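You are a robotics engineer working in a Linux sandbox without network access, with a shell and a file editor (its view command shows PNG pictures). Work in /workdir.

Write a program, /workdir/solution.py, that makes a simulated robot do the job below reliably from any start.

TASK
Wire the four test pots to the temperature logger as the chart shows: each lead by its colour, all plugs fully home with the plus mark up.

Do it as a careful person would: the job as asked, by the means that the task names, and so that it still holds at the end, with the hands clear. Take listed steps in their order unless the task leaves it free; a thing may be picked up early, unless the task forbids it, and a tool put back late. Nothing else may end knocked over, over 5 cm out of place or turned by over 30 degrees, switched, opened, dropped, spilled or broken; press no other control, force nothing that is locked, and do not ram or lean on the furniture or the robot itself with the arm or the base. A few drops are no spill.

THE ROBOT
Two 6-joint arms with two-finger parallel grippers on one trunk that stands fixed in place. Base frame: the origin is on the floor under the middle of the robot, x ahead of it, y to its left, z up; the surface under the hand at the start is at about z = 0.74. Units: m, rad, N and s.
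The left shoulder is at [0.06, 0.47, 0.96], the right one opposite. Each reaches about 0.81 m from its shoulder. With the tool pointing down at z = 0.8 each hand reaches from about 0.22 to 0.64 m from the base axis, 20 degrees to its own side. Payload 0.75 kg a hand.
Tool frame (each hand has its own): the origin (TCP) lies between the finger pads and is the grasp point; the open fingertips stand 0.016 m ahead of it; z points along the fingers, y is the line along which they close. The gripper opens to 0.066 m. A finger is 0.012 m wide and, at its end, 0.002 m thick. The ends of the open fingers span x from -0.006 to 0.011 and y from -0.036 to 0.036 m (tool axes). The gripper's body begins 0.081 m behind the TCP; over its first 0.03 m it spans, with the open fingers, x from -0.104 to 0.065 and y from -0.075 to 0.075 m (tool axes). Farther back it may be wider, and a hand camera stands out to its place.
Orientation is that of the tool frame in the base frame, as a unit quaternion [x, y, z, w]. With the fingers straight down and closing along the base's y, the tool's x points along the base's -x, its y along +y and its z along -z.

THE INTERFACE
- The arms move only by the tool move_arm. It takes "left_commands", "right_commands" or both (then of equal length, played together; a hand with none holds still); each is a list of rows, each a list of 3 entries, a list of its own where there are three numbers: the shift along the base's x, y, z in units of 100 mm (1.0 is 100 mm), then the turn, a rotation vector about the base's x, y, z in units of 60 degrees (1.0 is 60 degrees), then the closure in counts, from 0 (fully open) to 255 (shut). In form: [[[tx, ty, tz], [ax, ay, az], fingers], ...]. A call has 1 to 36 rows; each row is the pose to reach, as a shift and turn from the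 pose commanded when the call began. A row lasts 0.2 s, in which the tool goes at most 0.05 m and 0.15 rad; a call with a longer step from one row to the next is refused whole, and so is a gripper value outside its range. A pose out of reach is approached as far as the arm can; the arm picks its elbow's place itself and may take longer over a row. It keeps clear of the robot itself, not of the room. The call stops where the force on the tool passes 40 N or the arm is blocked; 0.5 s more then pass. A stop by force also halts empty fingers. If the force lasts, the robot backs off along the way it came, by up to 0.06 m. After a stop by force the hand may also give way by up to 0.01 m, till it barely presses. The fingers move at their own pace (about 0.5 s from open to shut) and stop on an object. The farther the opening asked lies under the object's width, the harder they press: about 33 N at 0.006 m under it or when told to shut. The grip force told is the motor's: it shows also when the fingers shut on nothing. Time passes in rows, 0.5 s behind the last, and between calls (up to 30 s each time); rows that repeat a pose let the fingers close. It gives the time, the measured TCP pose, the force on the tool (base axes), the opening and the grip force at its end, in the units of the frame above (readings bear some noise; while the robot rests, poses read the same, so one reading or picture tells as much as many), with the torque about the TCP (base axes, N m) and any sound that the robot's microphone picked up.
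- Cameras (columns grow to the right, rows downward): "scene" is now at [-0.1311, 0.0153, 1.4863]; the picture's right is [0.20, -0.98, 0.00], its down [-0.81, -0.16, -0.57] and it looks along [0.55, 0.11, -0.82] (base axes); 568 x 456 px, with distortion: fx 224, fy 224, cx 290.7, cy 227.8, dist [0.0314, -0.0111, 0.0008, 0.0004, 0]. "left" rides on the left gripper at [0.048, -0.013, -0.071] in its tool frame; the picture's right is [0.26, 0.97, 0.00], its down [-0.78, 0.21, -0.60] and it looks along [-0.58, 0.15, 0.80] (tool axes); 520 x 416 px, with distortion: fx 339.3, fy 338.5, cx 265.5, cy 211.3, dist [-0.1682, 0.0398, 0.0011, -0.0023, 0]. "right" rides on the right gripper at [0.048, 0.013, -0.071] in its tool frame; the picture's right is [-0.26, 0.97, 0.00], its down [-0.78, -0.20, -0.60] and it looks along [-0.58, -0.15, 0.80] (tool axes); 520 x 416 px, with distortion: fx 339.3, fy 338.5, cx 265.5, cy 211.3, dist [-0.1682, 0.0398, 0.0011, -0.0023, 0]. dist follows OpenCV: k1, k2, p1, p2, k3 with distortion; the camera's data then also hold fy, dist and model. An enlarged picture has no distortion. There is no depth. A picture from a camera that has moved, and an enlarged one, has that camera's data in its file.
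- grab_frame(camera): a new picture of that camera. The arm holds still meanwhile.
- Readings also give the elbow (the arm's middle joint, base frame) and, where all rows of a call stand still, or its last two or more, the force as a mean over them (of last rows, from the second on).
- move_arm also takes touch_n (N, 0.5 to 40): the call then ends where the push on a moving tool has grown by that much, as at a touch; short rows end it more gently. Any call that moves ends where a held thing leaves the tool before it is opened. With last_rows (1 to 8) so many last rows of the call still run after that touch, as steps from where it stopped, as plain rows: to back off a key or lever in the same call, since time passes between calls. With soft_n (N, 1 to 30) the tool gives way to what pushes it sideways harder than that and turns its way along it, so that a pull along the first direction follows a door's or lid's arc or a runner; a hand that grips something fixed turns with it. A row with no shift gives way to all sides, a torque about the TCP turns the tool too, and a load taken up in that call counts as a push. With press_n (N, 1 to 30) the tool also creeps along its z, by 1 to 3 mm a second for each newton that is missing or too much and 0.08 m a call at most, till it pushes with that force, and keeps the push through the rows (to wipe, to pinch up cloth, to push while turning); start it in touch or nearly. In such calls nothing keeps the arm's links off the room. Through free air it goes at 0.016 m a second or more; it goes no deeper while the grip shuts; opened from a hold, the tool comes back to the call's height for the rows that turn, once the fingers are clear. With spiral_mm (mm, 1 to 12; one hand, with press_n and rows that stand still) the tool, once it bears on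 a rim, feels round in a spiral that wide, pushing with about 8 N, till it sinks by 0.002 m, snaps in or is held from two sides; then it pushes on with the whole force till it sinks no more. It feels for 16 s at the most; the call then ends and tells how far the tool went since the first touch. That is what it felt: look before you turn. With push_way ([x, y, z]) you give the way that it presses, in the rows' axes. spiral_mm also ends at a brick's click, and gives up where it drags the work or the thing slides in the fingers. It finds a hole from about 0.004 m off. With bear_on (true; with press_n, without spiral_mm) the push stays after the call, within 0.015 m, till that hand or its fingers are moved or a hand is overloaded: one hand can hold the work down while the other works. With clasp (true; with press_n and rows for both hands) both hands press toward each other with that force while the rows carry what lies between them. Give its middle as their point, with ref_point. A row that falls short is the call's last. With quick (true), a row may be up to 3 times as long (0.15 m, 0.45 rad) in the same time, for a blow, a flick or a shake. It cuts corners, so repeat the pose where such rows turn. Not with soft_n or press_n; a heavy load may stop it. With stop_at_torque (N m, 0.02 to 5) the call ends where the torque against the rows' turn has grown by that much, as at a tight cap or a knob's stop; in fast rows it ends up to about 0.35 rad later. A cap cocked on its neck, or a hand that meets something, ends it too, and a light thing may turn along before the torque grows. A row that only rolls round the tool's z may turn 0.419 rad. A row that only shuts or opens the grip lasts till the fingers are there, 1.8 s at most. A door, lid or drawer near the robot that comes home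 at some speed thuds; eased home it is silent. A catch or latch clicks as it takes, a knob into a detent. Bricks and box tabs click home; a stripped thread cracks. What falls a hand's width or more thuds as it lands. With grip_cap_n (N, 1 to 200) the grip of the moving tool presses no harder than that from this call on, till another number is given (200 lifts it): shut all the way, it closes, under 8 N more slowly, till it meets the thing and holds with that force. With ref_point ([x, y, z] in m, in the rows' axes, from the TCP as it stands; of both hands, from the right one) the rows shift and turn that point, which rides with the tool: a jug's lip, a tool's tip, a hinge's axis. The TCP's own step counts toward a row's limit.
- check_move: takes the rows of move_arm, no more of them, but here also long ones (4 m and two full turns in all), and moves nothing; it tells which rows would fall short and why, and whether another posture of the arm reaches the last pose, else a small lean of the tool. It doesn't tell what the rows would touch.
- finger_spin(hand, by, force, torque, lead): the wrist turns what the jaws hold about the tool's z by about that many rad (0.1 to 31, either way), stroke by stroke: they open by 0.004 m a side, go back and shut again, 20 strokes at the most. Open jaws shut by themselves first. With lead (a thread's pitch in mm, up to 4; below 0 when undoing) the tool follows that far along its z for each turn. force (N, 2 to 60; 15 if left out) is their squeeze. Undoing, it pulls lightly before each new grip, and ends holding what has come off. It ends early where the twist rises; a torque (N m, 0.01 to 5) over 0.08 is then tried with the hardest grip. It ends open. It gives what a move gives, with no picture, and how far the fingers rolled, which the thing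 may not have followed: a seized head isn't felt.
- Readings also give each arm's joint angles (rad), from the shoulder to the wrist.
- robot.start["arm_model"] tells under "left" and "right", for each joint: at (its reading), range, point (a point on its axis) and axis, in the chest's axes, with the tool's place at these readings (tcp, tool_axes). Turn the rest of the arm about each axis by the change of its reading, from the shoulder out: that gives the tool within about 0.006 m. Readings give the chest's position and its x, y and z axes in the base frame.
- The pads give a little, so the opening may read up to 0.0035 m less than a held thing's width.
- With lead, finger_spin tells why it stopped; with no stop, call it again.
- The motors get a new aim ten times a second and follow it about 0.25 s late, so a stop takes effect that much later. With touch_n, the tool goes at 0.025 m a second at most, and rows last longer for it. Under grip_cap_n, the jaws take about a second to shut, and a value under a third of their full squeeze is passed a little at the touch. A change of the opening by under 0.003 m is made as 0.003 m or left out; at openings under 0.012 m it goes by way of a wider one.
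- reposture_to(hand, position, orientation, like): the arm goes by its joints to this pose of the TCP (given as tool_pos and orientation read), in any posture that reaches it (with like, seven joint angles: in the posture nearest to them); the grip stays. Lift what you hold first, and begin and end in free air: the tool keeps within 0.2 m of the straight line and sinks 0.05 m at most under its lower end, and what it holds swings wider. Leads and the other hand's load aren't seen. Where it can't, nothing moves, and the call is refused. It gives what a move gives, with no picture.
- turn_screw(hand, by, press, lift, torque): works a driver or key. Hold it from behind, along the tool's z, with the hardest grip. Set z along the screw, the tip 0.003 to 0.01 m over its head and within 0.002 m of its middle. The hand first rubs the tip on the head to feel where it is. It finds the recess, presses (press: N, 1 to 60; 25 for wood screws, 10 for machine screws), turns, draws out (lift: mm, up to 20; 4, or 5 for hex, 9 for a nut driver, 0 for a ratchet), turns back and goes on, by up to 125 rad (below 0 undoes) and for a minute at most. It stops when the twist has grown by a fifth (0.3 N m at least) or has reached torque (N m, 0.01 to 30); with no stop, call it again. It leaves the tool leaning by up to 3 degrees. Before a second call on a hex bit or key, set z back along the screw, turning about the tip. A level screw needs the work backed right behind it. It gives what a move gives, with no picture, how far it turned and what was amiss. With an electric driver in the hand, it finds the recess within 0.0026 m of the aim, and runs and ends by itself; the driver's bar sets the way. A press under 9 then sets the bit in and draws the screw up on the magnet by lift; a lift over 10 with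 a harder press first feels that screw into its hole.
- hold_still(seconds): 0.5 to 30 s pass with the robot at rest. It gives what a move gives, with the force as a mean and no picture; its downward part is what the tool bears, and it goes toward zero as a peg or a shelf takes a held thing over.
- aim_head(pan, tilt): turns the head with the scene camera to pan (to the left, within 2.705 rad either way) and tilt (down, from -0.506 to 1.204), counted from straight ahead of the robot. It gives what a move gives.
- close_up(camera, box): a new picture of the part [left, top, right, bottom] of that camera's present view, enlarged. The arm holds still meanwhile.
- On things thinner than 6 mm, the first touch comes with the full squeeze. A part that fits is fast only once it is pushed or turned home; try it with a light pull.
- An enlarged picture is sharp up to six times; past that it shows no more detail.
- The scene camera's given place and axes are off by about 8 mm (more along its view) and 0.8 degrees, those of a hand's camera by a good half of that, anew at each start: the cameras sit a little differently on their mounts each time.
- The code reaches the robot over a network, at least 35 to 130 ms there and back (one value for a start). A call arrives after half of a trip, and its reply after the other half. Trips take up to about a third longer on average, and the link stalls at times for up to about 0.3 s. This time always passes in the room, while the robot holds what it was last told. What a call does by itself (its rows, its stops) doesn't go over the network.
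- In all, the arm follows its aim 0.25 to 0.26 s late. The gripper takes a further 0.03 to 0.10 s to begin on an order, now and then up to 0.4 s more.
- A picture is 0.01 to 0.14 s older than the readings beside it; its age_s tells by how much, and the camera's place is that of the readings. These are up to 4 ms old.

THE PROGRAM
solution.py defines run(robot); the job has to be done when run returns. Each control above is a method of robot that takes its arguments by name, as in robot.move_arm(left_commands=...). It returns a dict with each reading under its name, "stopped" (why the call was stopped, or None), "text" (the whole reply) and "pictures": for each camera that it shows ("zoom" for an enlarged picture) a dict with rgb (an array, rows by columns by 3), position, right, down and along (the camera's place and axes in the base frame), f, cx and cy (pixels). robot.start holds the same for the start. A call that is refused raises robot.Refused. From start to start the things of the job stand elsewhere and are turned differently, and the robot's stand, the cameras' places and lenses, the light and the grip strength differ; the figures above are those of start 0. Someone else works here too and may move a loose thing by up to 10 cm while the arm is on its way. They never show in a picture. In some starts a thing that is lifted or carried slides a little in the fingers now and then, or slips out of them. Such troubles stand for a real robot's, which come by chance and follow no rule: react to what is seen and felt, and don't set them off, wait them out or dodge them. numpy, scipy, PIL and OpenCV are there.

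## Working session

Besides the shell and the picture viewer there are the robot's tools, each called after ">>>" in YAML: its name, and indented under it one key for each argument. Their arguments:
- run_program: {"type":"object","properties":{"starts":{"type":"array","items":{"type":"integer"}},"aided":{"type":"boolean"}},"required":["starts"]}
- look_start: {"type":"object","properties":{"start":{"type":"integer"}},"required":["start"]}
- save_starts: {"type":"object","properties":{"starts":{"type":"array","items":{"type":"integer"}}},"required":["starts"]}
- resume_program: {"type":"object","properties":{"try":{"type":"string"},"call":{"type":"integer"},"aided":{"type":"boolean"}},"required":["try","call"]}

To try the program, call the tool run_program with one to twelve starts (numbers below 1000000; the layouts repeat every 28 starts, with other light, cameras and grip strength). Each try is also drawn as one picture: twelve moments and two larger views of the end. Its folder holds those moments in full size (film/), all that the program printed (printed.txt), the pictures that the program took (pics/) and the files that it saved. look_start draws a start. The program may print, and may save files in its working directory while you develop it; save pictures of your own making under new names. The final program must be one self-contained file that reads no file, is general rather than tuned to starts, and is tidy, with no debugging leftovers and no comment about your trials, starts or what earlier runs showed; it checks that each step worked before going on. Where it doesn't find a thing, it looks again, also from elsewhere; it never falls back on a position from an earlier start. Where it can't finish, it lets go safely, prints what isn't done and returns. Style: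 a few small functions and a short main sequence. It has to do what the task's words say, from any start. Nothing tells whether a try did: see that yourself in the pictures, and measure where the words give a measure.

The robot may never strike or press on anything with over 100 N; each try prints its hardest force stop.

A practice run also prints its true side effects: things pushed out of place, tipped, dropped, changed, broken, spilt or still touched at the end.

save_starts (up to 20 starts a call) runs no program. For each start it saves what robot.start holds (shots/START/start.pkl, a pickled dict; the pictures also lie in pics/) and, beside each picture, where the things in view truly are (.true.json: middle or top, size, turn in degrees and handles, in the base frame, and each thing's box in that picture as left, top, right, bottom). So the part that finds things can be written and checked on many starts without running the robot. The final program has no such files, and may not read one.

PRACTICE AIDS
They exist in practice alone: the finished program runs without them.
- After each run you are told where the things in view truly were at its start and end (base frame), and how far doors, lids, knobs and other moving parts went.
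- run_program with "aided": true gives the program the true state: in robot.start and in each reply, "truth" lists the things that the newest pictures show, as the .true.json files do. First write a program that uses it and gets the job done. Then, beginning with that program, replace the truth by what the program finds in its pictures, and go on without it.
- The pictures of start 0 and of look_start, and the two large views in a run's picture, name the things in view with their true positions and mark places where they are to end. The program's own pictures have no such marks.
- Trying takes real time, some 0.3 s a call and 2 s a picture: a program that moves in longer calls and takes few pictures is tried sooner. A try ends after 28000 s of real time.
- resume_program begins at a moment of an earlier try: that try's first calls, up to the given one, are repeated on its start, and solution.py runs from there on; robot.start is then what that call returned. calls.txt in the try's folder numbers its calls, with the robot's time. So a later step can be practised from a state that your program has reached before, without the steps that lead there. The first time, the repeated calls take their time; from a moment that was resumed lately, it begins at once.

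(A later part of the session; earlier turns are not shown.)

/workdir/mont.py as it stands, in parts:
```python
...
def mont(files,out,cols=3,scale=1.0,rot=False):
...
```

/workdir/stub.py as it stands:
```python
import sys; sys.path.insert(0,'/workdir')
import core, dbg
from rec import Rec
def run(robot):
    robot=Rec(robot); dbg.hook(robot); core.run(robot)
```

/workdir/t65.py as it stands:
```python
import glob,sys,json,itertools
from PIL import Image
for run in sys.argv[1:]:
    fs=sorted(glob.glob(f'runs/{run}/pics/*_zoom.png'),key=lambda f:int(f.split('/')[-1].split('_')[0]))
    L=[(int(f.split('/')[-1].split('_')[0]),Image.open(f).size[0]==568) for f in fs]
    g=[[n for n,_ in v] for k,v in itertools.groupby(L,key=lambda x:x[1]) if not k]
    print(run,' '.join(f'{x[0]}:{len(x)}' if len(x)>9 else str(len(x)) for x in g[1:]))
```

```bash
cd /workdir && python - <<'E'
import glob,cv2,mont
fs=sorted(glob.glob('runs/047_start532/pics/*_zoom.png'),key=lambda f:int(f.split('/')[-1].split('_')[0]))
N=[int(f.split('/')[-1].split('_')[0]) for f in fs]
sel=[n for n in N if 715<=n<=925]; print(sel)
sel2=[n for n in N if 925<=n<=1120]; print(sel2)
ims=[]
for n in [sel[i] for i in (3,4,7,8,11,14,17,20)]+[sel2[i] for i in (4,8,11,14)]:
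    im=cv2.imread(fs[N.index(n)])[::-1,::-1].copy(); cv2.putText(im,str(n),(3,14),0,0.5,(0,0,255),1); ims.append(im)
mont.mont(ims,'v/a.png',4,0.85)
E
```

```text
[715, 717, 720, 728, 730, 732, 734, 736, 738, 764, 766, 768, 784, 786, 788, 800, 802, 805, 826, 828, 830, 850, 852, 854, 883, 884, 885, 887, 889, 892, 898, 900, 902, 904, 906, 909, 925]
[925, 926, 927, 929, 931, 934, 941, 943, 945, 947, 949, 951, 984, 986, 988, 1008, 1010, 1012, 1042, 1044, 1046, 1077, 1079, 1081, 1106, 1108, 1116, 1117, 1118, 1120]
```

View /workdir/v/a.png

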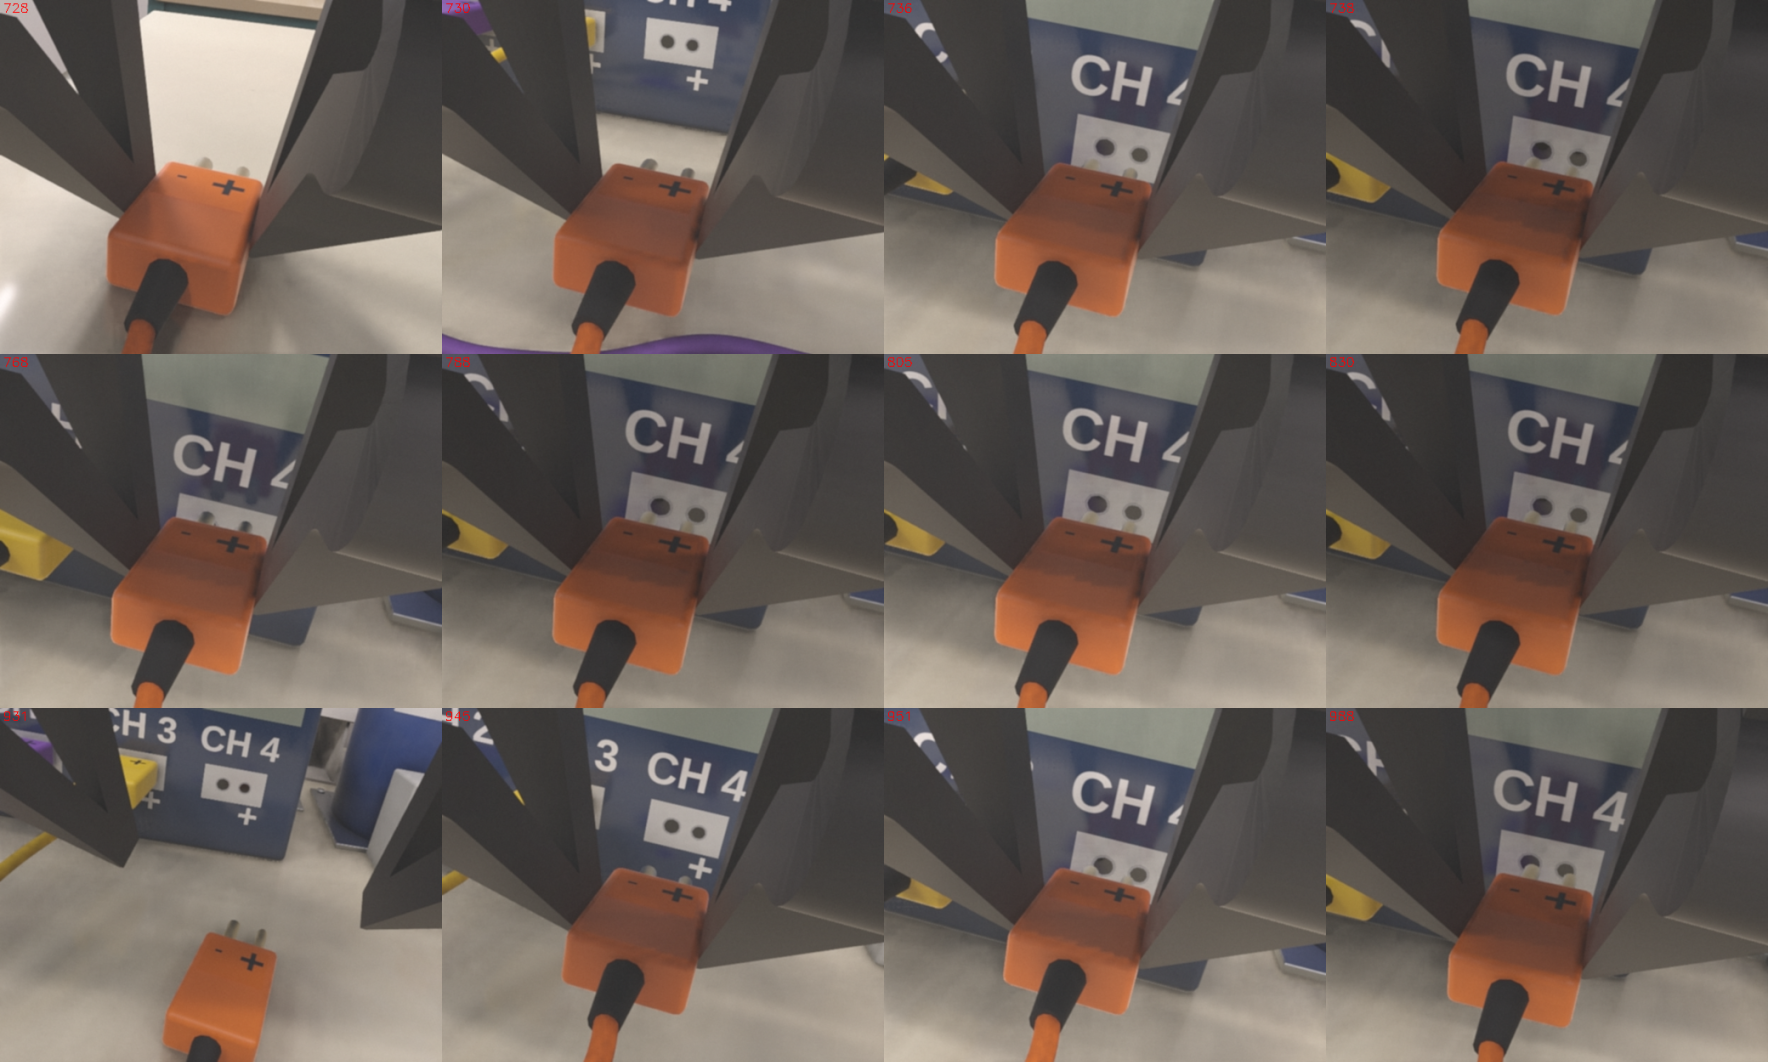

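```bash
cd /workdir && grep -l "push FAILED" runs/0[34]*/log.txt | tr '\n' ' '; echo; for r in 042_start393 042_start416; do grep -B9 -A12 "push FAILED" runs/$r/log.txt | grep -v "send FAILED" | cut -c1-135 | head -48; echo; done; sed -n '/^6[6-9][0-9] \|^7[0-2][0-9] /p' runs/047_start532/calls.txt | cut -c1-120 | head -50
```

```text
runs/030_start325/log.txt runs/030_start326/log.txt runs/031_start355/log.txt runs/031_start360/log.txt runs/031_start362/log.txt runs/033_start382/log.txt runs/033_start390/log.txt runs/042_start416/log.txt 

#220    holes [-0.8 -0.3  0.2] at [-22.3   0.1   0.4] [-0.   0.1 -0.1]
#229   entered [-10.8  -0.2  -1.2] [ 0.3  0.4 -0.1] [-9.6  7.2  1. ] held [0.2 1.3 0.5] [ 0.2 -0.1  2.9] q [1.58, -0.54, 0.65]
#230    push 3.5 [-8.9 -0.6 -1.2] [0.1 0.1 0.1] [-4.9 -0.1  1.6] 
#231    push 7.0 [-6.8 -0.3 -1.3] [-0.1  0.1 -0.1] [-10.9   2.6   0.5] 
#232    push 10.5 [-4.2 -0.3 -1. ] [ 0.2  0.  -0.2] [-17.    4.3  -1.1] 
#233    push 14.0 [-3.5 -0.8 -1.1] [-0.2  0.3 -0.2] [-25.6   4.2   2.3] 
#234    push 17.5 [-2.2 -0.9 -1.2] [-0.3  0.   0.4] [-29.2   6.7   3.6] 
#235    push 21.0 [-1.9 -1.  -1.3] [0.  0.1 0.3] [-36.2   8.3   4. ] 
#236 push FAILED the left arm stopped in row 2 (left hand): the force on the tool passed its limit at 40 N (the readings are from after
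#237    push 28.0 [-1.3 -1.4 -1.6] [-0.1  0.3  0.4] [-34.   -0.6   4.9] 
#238 push FAILED the left arm stopped in row 2 (left hand): the force on the tool passed its limit at 40 N (the readings are from after
#238   draw_out
#239    push -1.0 [-1.8 -0.2 -1.2] [-0.5 -0.2  0.5] [ 9.6 -8.6 -3.7] 
#240    push -3.0 [-1.8 -0.1 -1.1] [-0.3 -0.2  0.5] [11.  -2.9 -4.8] 
#241    push -5.0 [-1.9 -0.1 -0.9] [-0.5 -0.2  0.5] [15.1 -7.7 -6.6] 
#242    push -7.0 [-1.9 -0.  -0.8] [-0.5 -0.2  0.5] [17.3 -6.  -6.5] 
#243    push -9.0 [-2.   0.1 -0.8] [-0.5 -0.2  0.5] [20.3 -6.6 -6.8] 
#244    push -11.0 [-2.   0.2 -0.7] [-0.6 -0.3  0.5] [22.7 -6.7 -5.2] 
#245    push -13.0 [-2.1  0.2 -0.6] [-0.6 -0.3  0.5] [25.5 -6.4 -7.2] 
#246    push -15.0 [-2.2  0.3 -0.5] [-0.6 -0.3  0.5] [25.2 -1.8 -8. ] 
#247    push -17.0 [-2.3  0.4 -0.5] [-0.6 -0.2  0.5] [24.9 -0.7 -6.3] 
#248    push -19.0 [-28.9 -18.8  -3.8] [-0.1  1.5 -1.9] [ 2.2 -4.2 -0.3] 
#251    holes [0.8 0.8 0.2] at [-44.2  -1.8  -1.6] [-0.2 -3.1 -1.6]

660 862.2 s move_arm
661 864.6 s move_arm
662 869.7 s move_arm
663 869.8 s close_up
664 869.9 s close_up
665 870.0 s close_up
666 877.9 s move_arm
667 878.0 s close_up
668 879.5 s move_arm
669 879.6 s close_up
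670 880.7 s move_arm
671 881.9 s move_arm
672 882.0 s close_up
673 883.3 s move_arm
674 884.1 s move_arm
675 884.9 s move_arm
676 885.7 s move_arm
677 886.5 s move_arm
678 887.5 s move_arm
679 888.5 s move_arm
680 888.6 s close_up
681 896.3 s move_arm
682 896.4 s close_up
683 899.7 s move_arm
684 899.8 s close_up
685 901.9 s move_arm
686 902.0 s close_up
687 903.7 s move_arm
688 903.8 s close_up
689 905.4 s move_arm
690 905.5 s close_up
691 906.5 s move_arm
692 907.3 s move_arm
693 908.1 s move_arm
694 908.9 s move_arm
695 909.7 s move_arm
696 910.5 s move_arm
697 911.3 s move_arm
698 912.1 s move_arm
699 913.1 s move_arm
700 914.1 s move_arm
701 915.1 s move_arm
702 916.1 s move_arm
703 917.1 s move_arm
704 918.1 s move_arm
705 919.1 s move_arm
706 920.0 s move_arm
707 921.7 s move_arm
708 922.8 s move_arm
709 923.8 s move_arm
```

```bash
cd /workdir && for r in 030_start325 030_start326 031_start355 031_start360 031_start362 033_start382 033_start390; do echo == $r; grep -B5 -A2 "push FAILED" runs/$r/log.txt | grep -v "send FAILED" | cut -c1-92 | head -14; done; grep -h -A0 "passed its limit" runs/042_start393/log.txt | cut -c1-100; python - <<'E'
import glob,re,numpy as np
S=[]
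for f in glob.glob('/workdir/runs/0[34]*/log.txt'):
    L=open(f).read().split('\n')
    for i,l in enumerate(L):
        m=re.search(r'push ([\d.]+) \[(.*?)\] \[(.*?)\] \[(.*?)\] snap',l)
        if m:
            p=re.search(r'push ([\d.]+) \[(.*?)\] \[(.*?)\] \[(.*?)\]',L[i-1])
            if p: S.append((float(m[1]),float(p[4].split()[0]),float(p[2].split()[0]),float(m[2].split()[0])))
S=np.array(S); print(len(S)); print(np.unique(S[:,0],return_counts=True)); print(np.percentile(S[:,1:],[1,10,50,90,99],axis=0))
E
```

```text
== 030_start325
#322    push 3.5 [-9.2 -0.1  0. ] [0.1 0.1 0.2] [-11.6  -3.4   4. ] 
#323    push 7.0 [-6.5 -0.1  0.1] [ 0.1 -0.2  0.2] [-9.8 -1.7  2.1] 
#324    push 10.5 [-3.9 -0.6 -0.2] [ 0.3 -0.1 -0.2] [-15.3  -1.    2.6] 
#325    push 14.0 [-2.1 -0.6 -0.1] [0.1 0.1 0.1] [-25.6  -5.    5.1] 
#326 push FAILED the right arm stopped in row 2 (right hand): the force on the tool passed i
#327    push 21.0 [-1.7 -0.9 -0.4] [-0.4  0.2  0.2] [-34.8  -2.4  11.7] 
#328 push FAILED the right arm stopped in row 2 (right hand): the force on the tool passed i
#329 push FAILED the right arm stopped in row 3 (right hand): the force on the tool passed i
#330 push FAILED the right arm stopped in row 3 (right hand): the force on the tool passed i
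#330   draw_out
#331    push -1.0 [-2.4 -0.3  0.4] [-0.3 -0.3  0.6] [ 8.4  3.7 -2.6] 
--
#353    push 7.0 [-6.  -0.3 -0.6] [-0. -0. -0.] [-12.   -3.6   3.9] 
#354    push 10.5 [-3.9 -0.6 -0.7] [ 0.   0.2 -0.2] [-21.1  -4.8   4.5] 
== 030_start326
#434    push 10.5 [-4.9  0.2 -1.5] [ 0.4 -0.1 -0.4] [-20.2  12.2   0. ] 
#435    push 14.0 [-3.5 -0.  -1.5] [ 0.3 -0.  -0.4] [-27.   14.5   2.2] 
#436    push 17.5 [-2.3 -0.2 -1.7] [ 0.6 -0.1 -0.2] [-31.6  14.3   0.8] 
#437    push 21.0 [-2.1 -0.3 -1.8] [ 0.7 -0.1 -0.3] [-28.3   5.4   2. ] 
#438 push FAILED the left arm stopped in row 2 (left hand): the force on the tool passed its
#439    push 28.0 [ 1.4 -0.5 -1.9] [ 0.8 -0.3 -0.4] [-28.4   6.2  -3.6] snap
#439  HOME
== 031_start355
#199    push 7.0 [-5.8  0.5 -1.4] [ 0.   0.  -0.5] [-16.9  11.    2.2] 
#200    push 10.5 [-5.1  0.6 -1.5] [ 0.2  0.3 -0.3] [-24.5  16.3   2.7] 
#201    push 14.0 [-3.7  0.6 -1.6] [ 0.3  0.2 -0.3] [-26.6  14.3   2.2] 
#202    push 17.5 [-1.5  1.3 -2. ] [ 0.4  0.2 -0.4] [-31.1  14.5   0.1] 
#203 push FAILED the left arm stopped in row 2 (left hand): the force on the tool passed its
#204    push 24.5 [-0.   1.3 -1.7] [ 0.5  0.  -0.3] [-25.2   3.6  -1.8] snap
#204  HOME
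== 031_start360
#314    push 14.0 [-6.9  0.4 -0.7] [ 0.9  0.1 -1.6] [-21.1  -2.4   3.1] 
#315    push 17.5 [-6.4  0.1 -0.6] [ 0.7  0.2 -1.5] [-27.2  -2.7   1.8] 
#316    push 21.0 [-5.6 -0.1 -0.6] [ 0.6  0.5 -1.5] [-25.8  -2.3   3.9] 
#317    push 24.5 [-5.2 -0.  -0.8] [ 0.7  0.5 -1.3] [-37.2  -2.9   3.1] 
#318 push FAILED the left arm stopped in row 2 (left hand): the force on the tool passed its
#319    push 31.5 [ 0.2 -0.7  0.7] [-0.2 -0.4 -0. ] [-31.7  -2.8   1.5] snap
#319  HOME
== 031_start362
#96    push 14.0 [-7.   0.4 -1.6] [-0.  -0.1 -0.4] [-25.1  13.    1.6] 
#97    push 17.5 [-6.8  0.3 -1.7] [ 0.3  0.3 -0. ] [-36.4  15.9   3.1] 
#98    push 21.0 [-6.7  0.3 -1.7] [0.2 0.3 0.1] [-28.7   3.4   4.4] 
#99    push 24.5 [-6.5  0.2 -1.7] [0.1 0.1 0.2] [-32.5   4.9   3.1] 
#100 push FAILED the left arm stopped in row 2 (left hand): the force on the tool passed its
#101 push FAILED the left arm stopped in row 4 (left hand): the force on the tool passed its
#101   draw_out
#102    push -1.0 [-6.7  0.4 -1. ] [ 0.1 -0.2  0. ] [ 14.9 -17.6  -1.9] 
== 033_start382
#345    push 7.0 [-8.7  0.8 -0.3] [ 0.4  0.3 -0.4] [-15.6   9.1   1.3] 
#346    push 10.5 [-6.3  0.6 -0.6] [ 0.4 -0.1 -0.6] [-17.8   9.1  -0.6] 
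#347    push 14.0 [-3.8  0.3 -0.9] [ 0.5  0.1 -0.5] [-28.   12.1   2.4] 
#348    push 17.5 [ 0.3  0.1 -1.1] [ 0.7 -0.1 -0.6] [-27.2  10.1  -0.2] 
#349 push FAILED the left arm stopped in row 2 (left hand): the force on the tool passed its
#349  HOME
#356 PLAN [p<y] n8 c12.6 gL>* oR>29,26 oL>33,32 gR>* oR>29,2 oL>29,10 oR>* oL>*
== 033_start390
#118    push 10.5 [-10.6  -0.   -4.6] [ 0.3  0.4 -0.8] [-23.   13.1  -2.1] 
#119    push 14.0 [-10.1  -0.   -4.6] [ 0.2  0.4 -0.7] [-19.4   2.2  -2.1] 
#120    push 17.5 [-9.4  0.2 -4.7] [ 0.2  0.3 -0.7] [-19.2  -4.9  -0.4] 
#121    push 21.0 [-9.3  0.2 -4.7] [ 0.   0.3 -0.7] [-26.2   2.   -1.1] 
#122 push FAILED the left arm stopped in row 2 (left hand): the force on the tool passed its
#123 push FAILED the left arm stopped in row 4 (left hand): the force on the tool passed its
#124    push 31.5 [-6.5  0.2 -4.4] [ 0.6 -0.1 -0.6] [-32.2  -2.7   1.6] 
#124   draw_out
#506 send FAILED the right arm stopped in row 1 (right hand): the force on the tool passed its limit
#506 feed_in FAILED the right arm stopped in row 1 (right hand): the force on the tool passed its li
--
#507 plug_in FAILED the right arm stopped in row 1 (right hand): the force on the tool passed its li
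455
(array([10.5, 14. , 17.5, 21. , 24.5, 28. , 31.5]), array([ 18, 188, 213,  29,   5,   1,   1]))
[[-31.868  -6.192  -2.4  ]
 [-26.06   -5.26   -1.4  ]
 [-21.8    -4.1    -0.2  ]
 [-17.9    -2.3     0.7  ]
 [-15.254  -1.1     1.3  ]]
```

```bash
cd /workdir && cp stub.py solution.py; df -h /workdir | tail -1
```

```text
/dev/vda        252G   23G   59G  28% /
```

>>> run_program:
  starts: [532,535,527,512,524,544]

```text
start 532: the program ran to its end; ended at 813 s after 589 calls; force stops 0; side effects: none; picture: runs/048_start532/film.png
truly, at the start (base frame, m): yellow lead middle [0.346, 0.286, 0.742]; yellow plug middle [0.456, 0.306, 0.746], turned -98.0 degrees; yellow plug middle [0.446, 0.237, 0.746], turned -98.0 degrees; green lead middle [0.266, -0.255, 0.742]; green plug middle [0.352, -0.184, 0.746], turned -69.0 degrees; green plug middle [0.378, -0.249, 0.746], turned -69.0 degrees; orange lead middle [0.263, 0.395, 0.743]; orange plug middle [0.344, 0.465, 0.746], turned -60.0 degrees; orange plug middle [0.355, 0.433, 0.746], turned -52.0 degrees; purple lead middle [0.365, 0.081, 0.742]; purple plug middle [0.476, 0.094, 0.746], turned -102.0 degrees; purple plug middle [0.462, 0.026, 0.746], turned -102.0 degrees
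truly, at the end (base frame, m): yellow lead middle [0.42, 0.22, 0.754]; yellow plug middle [0.512, 0.39, 0.78], turned -90.0 degrees; yellow plug middle [0.512, 0.055, 0.78], turned -90.0 degrees; green lead middle [0.405, 0.214, 0.756]; green plug middle [0.512, 0.276, 0.78], turned -91.0 degrees; green plug middle [0.512, 0.155, 0.78], turned -90.0 degrees; orange lead middle [0.405, -0.051, 0.756]; orange plug middle [0.512, 0.006, 0.78], turned -91.0 degrees; orange plug middle [0.512, -0.115, 0.78], turned -90.0 degrees; purple lead middle [0.42, -0.061, 0.754]; purple plug middle [0.512, 0.105, 0.78], turned -90.0 degrees; purple plug middle [0.512, -0.23, 0.78], turned -90.0 degrees
all eight plugs are home

start 535: the program ran to its end; ended at 1033 s after 829 calls; force stops 0; side effects: none; picture: runs/048_start535/film.png
truly, at the start (base frame, m): yellow lead middle [0.382, 0.254, 0.743]; yellow plug middle [0.492, 0.279, 0.746], turned -95.0 degrees; yellow plug middle [0.481, 0.211, 0.746], turned -91.0 degrees; green lead middle [0.278, -0.241, 0.742]; green plug middle [0.383, -0.201, 0.746], turned -88.0 degrees; green plug middle [0.385, -0.271, 0.746], turned -88.0 degrees; orange lead middle [0.35, 0.359, 0.743]; orange plug middle [0.427, 0.435, 0.746], turned -66.0 degrees; orange plug middle [0.467, 0.373, 0.747], turned -67.0 degrees; purple lead middle [0.32, -0.047, 0.742]; purple plug middle [0.43, -0.068, 0.746], turned -119.0 degrees; purple plug middle [0.396, -0.129, 0.746], turned -119.0 degrees
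truly, at the end (base frame, m): yellow lead middle [0.42, 0.17, 0.754]; yellow plug middle [0.512, 0.34, 0.78], turned -90.0 degrees; yellow plug middle [0.512, 0.005, 0.78], turned -91.0 degrees; green lead middle [0.405, 0.163, 0.756]; green plug middle [0.512, 0.225, 0.78], turned -90.0 degrees; green plug middle [0.512, 0.105, 0.78], turned -90.0 degrees; orange lead middle [0.405, -0.107, 0.756]; orange plug middle [0.512, -0.045, 0.78], turned -90.0 degrees; orange plug middle [0.511, -0.165, 0.78], turned -90.0 degrees; purple lead middle [0.42, -0.11, 0.754]; purple plug middle [0.512, 0.055, 0.78], turned -90.0 degrees; purple plug middle [0.512, -0.28, 0.78], turned -90.0 degrees
all eight plugs are home

start 527: the program ran to its end; ended at 919 s after 654 calls; force stops 1, the hardest at 40 N; side effects: none; picture: runs/048_start527/film.png
truly, at the start (base frame, m): yellow lead middle [0.341, 0.173, 0.742]; yellow plug middle [0.452, 0.169, 0.746], turned -111.0 degrees; yellow plug middle [0.428, 0.103, 0.746], turned -111.0 degrees; green lead middle [0.316, -0.211, 0.742]; green plug middle [0.427, -0.214, 0.746], turned -110.0 degrees; green plug middle [0.403, -0.28, 0.746], turned -110.0 degrees; orange lead middle [0.366, 0.437, 0.742]; orange plug middle [0.477, 0.454, 0.746], turned -99.0 degrees; orange plug middle [0.465, 0.385, 0.746], turned -99.0 degrees; purple lead middle [0.338, 0.006, 0.743]; purple plug middle [0.444, 0.037, 0.746], turned -92.0 degrees; purple plug middle [0.442, -0.033, 0.746], turned -92.0 degrees
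truly, at the end (base frame, m): yellow lead middle [0.419, 0.177, 0.754]; yellow plug middle [0.512, 0.34, 0.78], turned -90.0 degrees; yellow plug middle [0.512, 0.006, 0.78], turned -92.0 degrees; green lead middle [0.404, 0.168, 0.756]; green plug middle [0.511, 0.225, 0.78], turned -90.0 degrees; green plug middle [0.512, 0.106, 0.78], turned -91.0 degrees; orange lead middle [0.404, -0.105, 0.756]; orange plug middle [0.512, -0.045, 0.78], turned -90.0 degrees; orange plug middle [0.512, -0.165, 0.78], turned -90.0 degrees; purple lead middle [0.42, -0.11, 0.754]; purple plug middle [0.512, 0.055, 0.78], turned -91.0 degrees; purple plug middle [0.512, -0.28, 0.78], turned -90.0 degrees
all eight plugs are home

start 512: the program ran to its end; ended at 905 s after 688 calls; force stops 0; side effects: none; picture: runs/048_start512/film.png
truly, at the start (base frame, m): yellow lead middle [0.335, 0.161, 0.742]; yellow plug middle [0.445, 0.186, 0.746], turned -97.0 degrees; yellow plug middle [0.436, 0.116, 0.746], turned -97.0 degrees; green lead middle [0.372, -0.164, 0.742]; green plug middle [0.478, -0.196, 0.746], turned -125.0 degrees; green plug middle [0.438, -0.253, 0.746], turned -125.0 degrees; orange lead middle [0.257, 0.318, 0.742]; orange plug middle [0.365, 0.346, 0.746], turned -94.0 degrees; orange plug middle [0.361, 0.276, 0.746], turned -94.0 degrees; purple lead middle [0.301, -0.005, 0.743]; purple plug middle [0.406, 0.037, 0.746], turned -87.0 degrees; purple plug middle [0.409, -0.033, 0.746], turned -88.0 degrees
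truly, at the end (base frame, m): yellow lead middle [0.42, 0.171, 0.754]; yellow plug middle [0.512, 0.34, 0.78], turned -90.0 degrees; yellow plug middle [0.512, 0.005, 0.78], turned -90.0 degrees; green lead middle [0.405, 0.163, 0.755]; green plug middle [0.512, 0.225, 0.78], turned -90.0 degrees; green plug middle [0.512, 0.106, 0.78], turned -91.0 degrees; orange lead middle [0.404, -0.105, 0.756]; orange plug middle [0.512, -0.045, 0.78], turned -91.0 degrees; orange plug middle [0.512, -0.165, 0.78], turned -90.0 degrees; purple lead middle [0.419, -0.109, 0.754]; purple plug middle [0.512, 0.055, 0.78], turned -90.0 degrees; purple plug middle [0.512, -0.28, 0.78], turned -91.0 degrees
all eight plugs are home

start 524: the program ran to its end; ended at 850 s after 660 calls; force stops 0; side effects: none; picture: runs/048_start524/film.png
truly, at the start (base frame, m): yellow lead middle [0.345, 0.195, 0.742]; yellow plug middle [0.454, 0.17, 0.746], turned -122.0 degrees; yellow plug middle [0.417, 0.11, 0.746], turned -122.0 degrees; green lead middle [0.299, -0.244, 0.744]; green plug middle [0.408, -0.268, 0.747], turned -122.0 degrees; green plug middle [0.371, -0.328, 0.746], turned -121.0 degrees; orange lead middle [0.28, 0.354, 0.742]; orange plug middle [0.391, 0.368, 0.746], turned -101.0 degrees; orange plug middle [0.377, 0.3, 0.746], turned -101.0 degrees; purple lead middle [0.369, -0.126, 0.742]; purple plug middle [0.479, -0.107, 0.746], turned -98.0 degrees; purple plug middle [0.469, -0.177, 0.746], turned -98.0 degrees
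truly, at the end (base frame, m): yellow lead middle [0.42, 0.172, 0.753]; yellow plug middle [0.512, 0.341, 0.78], turned -91.0 degrees; yellow plug middle [0.512, 0.006, 0.78], turned -90.0 degrees; green lead middle [0.405, 0.163, 0.755]; green plug middle [0.512, 0.226, 0.78], turned -91.0 degrees; green plug middle [0.512, 0.106, 0.78], turned -91.0 degrees; orange lead middle [0.404, -0.105, 0.756]; orange plug middle [0.512, -0.045, 0.78], turned -90.0 degrees; orange plug middle [0.512, -0.165, 0.78], turned -90.0 degrees; purple lead middle [0.42, -0.11, 0.754]; purple plug middle [0.512, 0.056, 0.78], turned -91.0 degrees; purple plug middle [0.512, -0.28, 0.78], turned -89.0 degrees
all eight plugs are home

start 544: the program ran to its end; ended at 785 s after 567 calls; force stops 0; side effects: none; picture: runs/048_start544/film.png
truly, at the start (base frame, m): yellow lead middle [0.258, 0.158, 0.744]; yellow plug middle [0.363, 0.192, 0.746], turned -88.0 degrees; yellow plug middle [0.364, 0.122, 0.746], turned -89.0 degrees; green lead middle [0.263, -0.296, 0.742]; green plug middle [0.344, -0.22, 0.746], turned -65.0 degrees; green plug middle [0.373, -0.284, 0.746], turned -65.0 degrees; orange lead middle [0.23, 0.335, 0.739]; orange plug middle [0.335, 0.364, 0.746], turned -92.0 degrees; orange plug middle [0.337, 0.288, 0.746], turned -94.0 degrees; purple lead middle [0.344, -0.052, 0.742]; purple plug middle [0.455, -0.061, 0.746], turned -113.0 degrees; purple plug middle [0.428, -0.126, 0.746], turned -113.0 degrees
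truly, at the end (base frame, m): yellow lead middle [0.419, 0.177, 0.754]; yellow plug middle [0.512, 0.341, 0.78], turned -91.0 degrees; yellow plug middle [0.512, 0.006, 0.78], turned -92.0 degrees; green lead middle [0.404, 0.162, 0.755]; green plug middle [0.512, 0.225, 0.78], turned -90.0 degrees; green plug middle [0.512, 0.105, 0.78], turned -91.0 degrees; orange lead middle [0.404, -0.105, 0.755]; orange plug middle [0.511, -0.045, 0.78], turned -91.0 degrees; orange plug middle [0.512, -0.165, 0.78], turned -90.0 degrees; purple lead middle [0.42, -0.11, 0.754]; purple plug middle [0.512, 0.056, 0.78], turned -91.0 degrees; purple plug middle [0.512, -0.28, 0.78], turned -90.0 degrees
all eight plugs are home
```

```bash
cd /workdir && cp core.py solution.py; python t65.py $(ls runs | grep -E "^048"); for r in 048_start535 048_start512 048_start524; do echo == $r; grep -E "bearings" runs/$r/log.txt; grep -E "pick |entered|draw_out|HOME" runs/$r/log.txt | awk '/pick/{p=$3" "$5} /entered/{e=$0} /draw_out|HOME/{print p, substr(e,1,62), $2}' ; done | cut -c1-130
```

```text
048_start512 35:18 4 4 9 9 4 338:18 4 4 9 9 4 4 9 9
048_start524 34:12 4 4 170:12 4 9 9 4 4 4 446:12 9 4 4 9 9
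048_start527 4 9 9 9 4 4 9 4 4 4 4 431:12 499:12 4 4 9 9
048_start532 4 4 9 4 9 5 9 9 4 9 9 4 4 4 9 9
048_start535 9 4 4 4 9 4 260:18 4 4 4 9 4 516:18 618:18 4 4 767:12 9
048_start544 4 4 4 9 9 9 4 4 9 9 9 4 4 501:12 9
== 048_start535
#19 bearings left [ -7.3 -14.7  -1.7] err [ 0.7 -0.3  0.5 -1.7 -0.8  2.6] mount [ 4.7 -4.4 -1. ]
#22 bearings right [ -7.5 -10.1  -0.7] err [-0.5  0.4 -0.7  1.3  1.1 -1.7] mount [ 4.1  6.8 -6.2]
left 33 #62   entered [-12.9  -0.7   0.5] [-0.1  0.1  0.4] [-18.3  16. HOME
right 26 #192   entered [-11.    0.3   0.4] [0.  0.1 0.3] [-14.1  -5.   HOME
left 36 #258   entered [-14.7  -1.2   0.1] [-0.3 -0.   0.3] [-8.8  6.6 draw_out
left 36 #275   entered [-13.7  -0.8  -1.3] [-0.5 -0.  -0.4] [-16.1  19 draw_out
left 36 #290   entered [-14.4  -0.3   0.1] [-1.7 -0.4 -0.2] [-15.7  19 draw_out
left 36 #307   entered [-12.1  -0.7  -0.4] [-0.4 -0.3 -0. ] [-10.7  10 HOME
left 22 #431   entered [-11.   -0.4   0.8] [ 0.   0.4 -0.3] [-12.9   3 HOME
left 33 #505   entered [-14.6  -0.6   0.2] [-0.   0.3 -0.6] [-19.1  13 draw_out
left 33 #520   entered [-13.8  -0.5  -0.1] [-0.6 -0.1  0. ] [-15.5  13 draw_out
left 33 #541   entered [-15.2  -1.3  -0.5] [-0.3  0.6 -0. ] [-28.1  15 draw_out
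left 33 #560   entered [-10.6  -1.1   0.5] [-0.1  0.3  0.3] [-14.1  10 HOME
left 26 #604   entered [-13.9  -0.6  -1. ] [ 0.5  0.8 -0.1] [-25.5  11 draw_out
left 26 #621   entered [-14.8  -0.8  -0.2] [0.5 0.7 0.6] [-18.4   8.5  draw_out
left 26 #638   entered [-14.3  -0.3  -0.9] [-0.1  0.5  0.7] [-23.9  10 draw_out
left 26 #656   entered [-10.4  -0.9   0.7] [0.1 0.3 0.3] [-16.2   6.1  HOME
right 26 #751   entered [-13.9  -0.1  -0.6] [-0.   0.5 -0. ] [-14.9 -10 draw_out
right 26 #770   entered [-9.5 -0.3 -0.5] [-0.2  0.8 -0.4] [-11.9  -8.1  HOME
right 30 #817   entered [-9.5 -0.  -0.9] [ 0.   0.3 -0.7] [-13.4 -15.7  HOME
== 048_start512
#19 bearings left [15.5  7.1 -0.8] err [ 0.3  0.6 -1.  -1.1  1.6 -2.5] mount [ 2.6  7.2 -5.4]
#22 bearings right [ 8.6  4.4 -0.4] err [ 0.5  0.4 -0.8 -1.4  1.3  1.6] mount [-1.9 -0.1 11.5]
left 30 #58   entered [-14.9  -0.9   0.5] [-0.1  0.   0.3] [-17.4  15. draw_out
left 30 #76   entered [-14.2  -0.9   0.1] [-0.3  0.4 -0.1] [-17.6  16. draw_out
left 30 #100   entered [-15.9  -1.6  -2. ] [ 0.4  1.7 -0.6] [-17.2   8 draw_out
left 30 #119   entered [-11.3  -0.9  -0.3] [-0.1  0.6 -0.1] [-12.2  10 HOME
right 26 #218   entered [-11.1  -0.3   0.2] [-0.1  0.1 -0. ] [-12.7  -5 HOME
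left 36 #264   entered [-12.9  -0.7   0.1] [-0.2 -0.1 -0.1] [-15.8  18 HOME
left 22 #335   entered [-14.9   0.1  -0.9] [0.4 0.8 0.1] [-22.7   4.2  draw_out
left 22 #352   entered [-14.2  -0.3  -0.2] [ 0.   0.9 -0.3] [-18.4   3 draw_out
left 22 #374   entered [-15.2   0.1  -2.1] [ 0.3  1.7 -0.2] [-27.3   4 draw_out
left 22 #392   entered [-11.4  -1.    0.7] [0.2 0.6 0.3] [-12.4   2.   HOME
left 33 #492   entered [-11.   -0.4   0.4] [ 0.3 -0.1 -0.2] [-13.2  11 HOME
left 26 #537   entered [-11.1  -0.8   1. ] [-0.2 -0.1  0.1] [-14.9   6 HOME
right 22 #633   entered [-11.2   0.1   0.2] [ 0.   0.3 -0.6] [-15.4  -9 HOME
right 30 #677   entered [-11.4  -0.1   0.1] [-0.1 -0.2 -0.2] [-15.6 -15 HOME
== 048_start524
#19 bearings left [-1.6 10.1 -0.2] err [ 1.1 -0.4  0.8 -2.9 -1.3  1.5] mount [1.5 1.3 2.9]
#22 bearings right [-11.4  13.7  -3.1] err [-0.5  0.6 -1.2  1.4  2.   1.3] mount [-1.   2.8  2.4]
left 26 #59   entered [-14.1  -0.8  -0.3] [0.2 0.6 0. ] [-16.8  17.4   draw_out
left 26 #78   entered [-11.9  -1.1  -0.1] [ 0.   0.9 -0. ] [-13.4  12. HOME
left 22 #178   entered [-14.5   0.1  -0.5] [0.3 0.8 0.1] [-20.2   4.1  draw_out
left 22 #196   entered [-10.8  -0.5  -0.1] [0.2 0.3 0.2] [-13.5   2.7  HOME
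left 30 #269   entered [-11.   -1.2   0.4] [-0.2  0.1  0.3] [-14.5  12 HOME
right 33 #312   entered [-11.   -0.5  -0.5] [ 0.5  0.3 -0.2] [-9.9 -5.8 HOME
left 26 #440   entered [-14.3  -1.3  -0.6] [-0.   0.2 -0. ] [-13.5   8 draw_out
left 26 #458   entered [-11.4  -0.9  -0.4] [0.  0.3 0.2] [-14.2   9.8  HOME
left 26 #503   entered [-11.3  -0.9   0.5] [0.1 0.1 0.1] [-11.1   3.9  HOME
right 22 #605   entered [-11.3  -0.1   0.2] [-0.   0.  -0.2] [-14.2  -9 HOME
right 30 #649   entered [-10.3  -0.4   0.1] [ 0.3  0.1 -0.5] [-16.1 -17 HOME
```

```bash
cd /workdir && python - <<'E'
import ast,re
s=open('core.py').read(); t=ast.parse(s)
names=set()
for n in ast.walk(t):
    if isinstance(n,(ast.FunctionDef,ast.ClassDef)): names.add(n.name)
    if isinstance(n,ast.Name) and isinstance(n.ctx,ast.Store): names.add(n.id)
    if isinstance(n,ast.Attribute) and isinstance(n.ctx,ast.Store): names.add(n.attr)
    if isinstance(n,ast.alias): names.add((n.asname or n.name))
print('once only:',[n for n in names if len(re.findall(r'\b'+re.escape(n)+r'\b',s))<2])
print('longest:',sorted(((n.end_lineno-n.lineno+1,n.name) for n in ast.walk(t) if isinstance(n,ast.FunctionDef)),reverse=True)[:6])
E
grep -n "print(" core.py; grep -n "^ *#" core.py | grep -v -- "----"; cmp core.py solution.py && cmp core.py core_r.py && echo same
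```

```text
once only: ['MINUS']
longest: [(27, 'plug_in'), (26, 'move'), (24, 'fit_holes'), (22, 'send'), (21, 'spot_plugs'), (21, 'move')]
97:            print(f"trying again: {setback}")
1391:            print(f"trying again: {setback}")
1405:        print(f"broken off: {trouble}")
1411:    print(f"not done: no plug is home in {', '.join(still_open)}" if still_open else "all eight plugs are home")
27:# Plugs: body size, marks on the top face; per colour its hue, hue range and least saturation.
34:# Leads: length, the widest span of their plugs, and the headings along the loop that they make at rest.
39:# A loose plug is turned outward by its lead: from these spans on, to these headings.
42:# Nearer to the robot than this, a loose plug must not be shoved on toward the table's edge.
45:# Sockets: place along the row, and printed marks as (y, z, area, dark) in mm.
54:# From how far a socket is first looked at, and where the pins are aimed in one attempt after the other, as (y, z).
58:# Hand (tool frame): the fingertip's lowest corner, one finger's wedge, the edges of the body.
65:# Grasps: how far the hand may lean, and the fingertips' height over the table, as a rule and next to a cord.
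69:# The lane for a finger beside a plug, the plug's rim there, and how far back a finger comes down if its lane is taken.
73:# Arm: lengths of upper arm, forearm and hand; per joint half the dead band of its friction (rad) and its stiffness.
79:# Head: pan and tilt from which the bench is looked at.
82:# A move takes a lead's end to a spot (None: its socket) with one arm and tilt; `under` is how the leads then lie.
same
```

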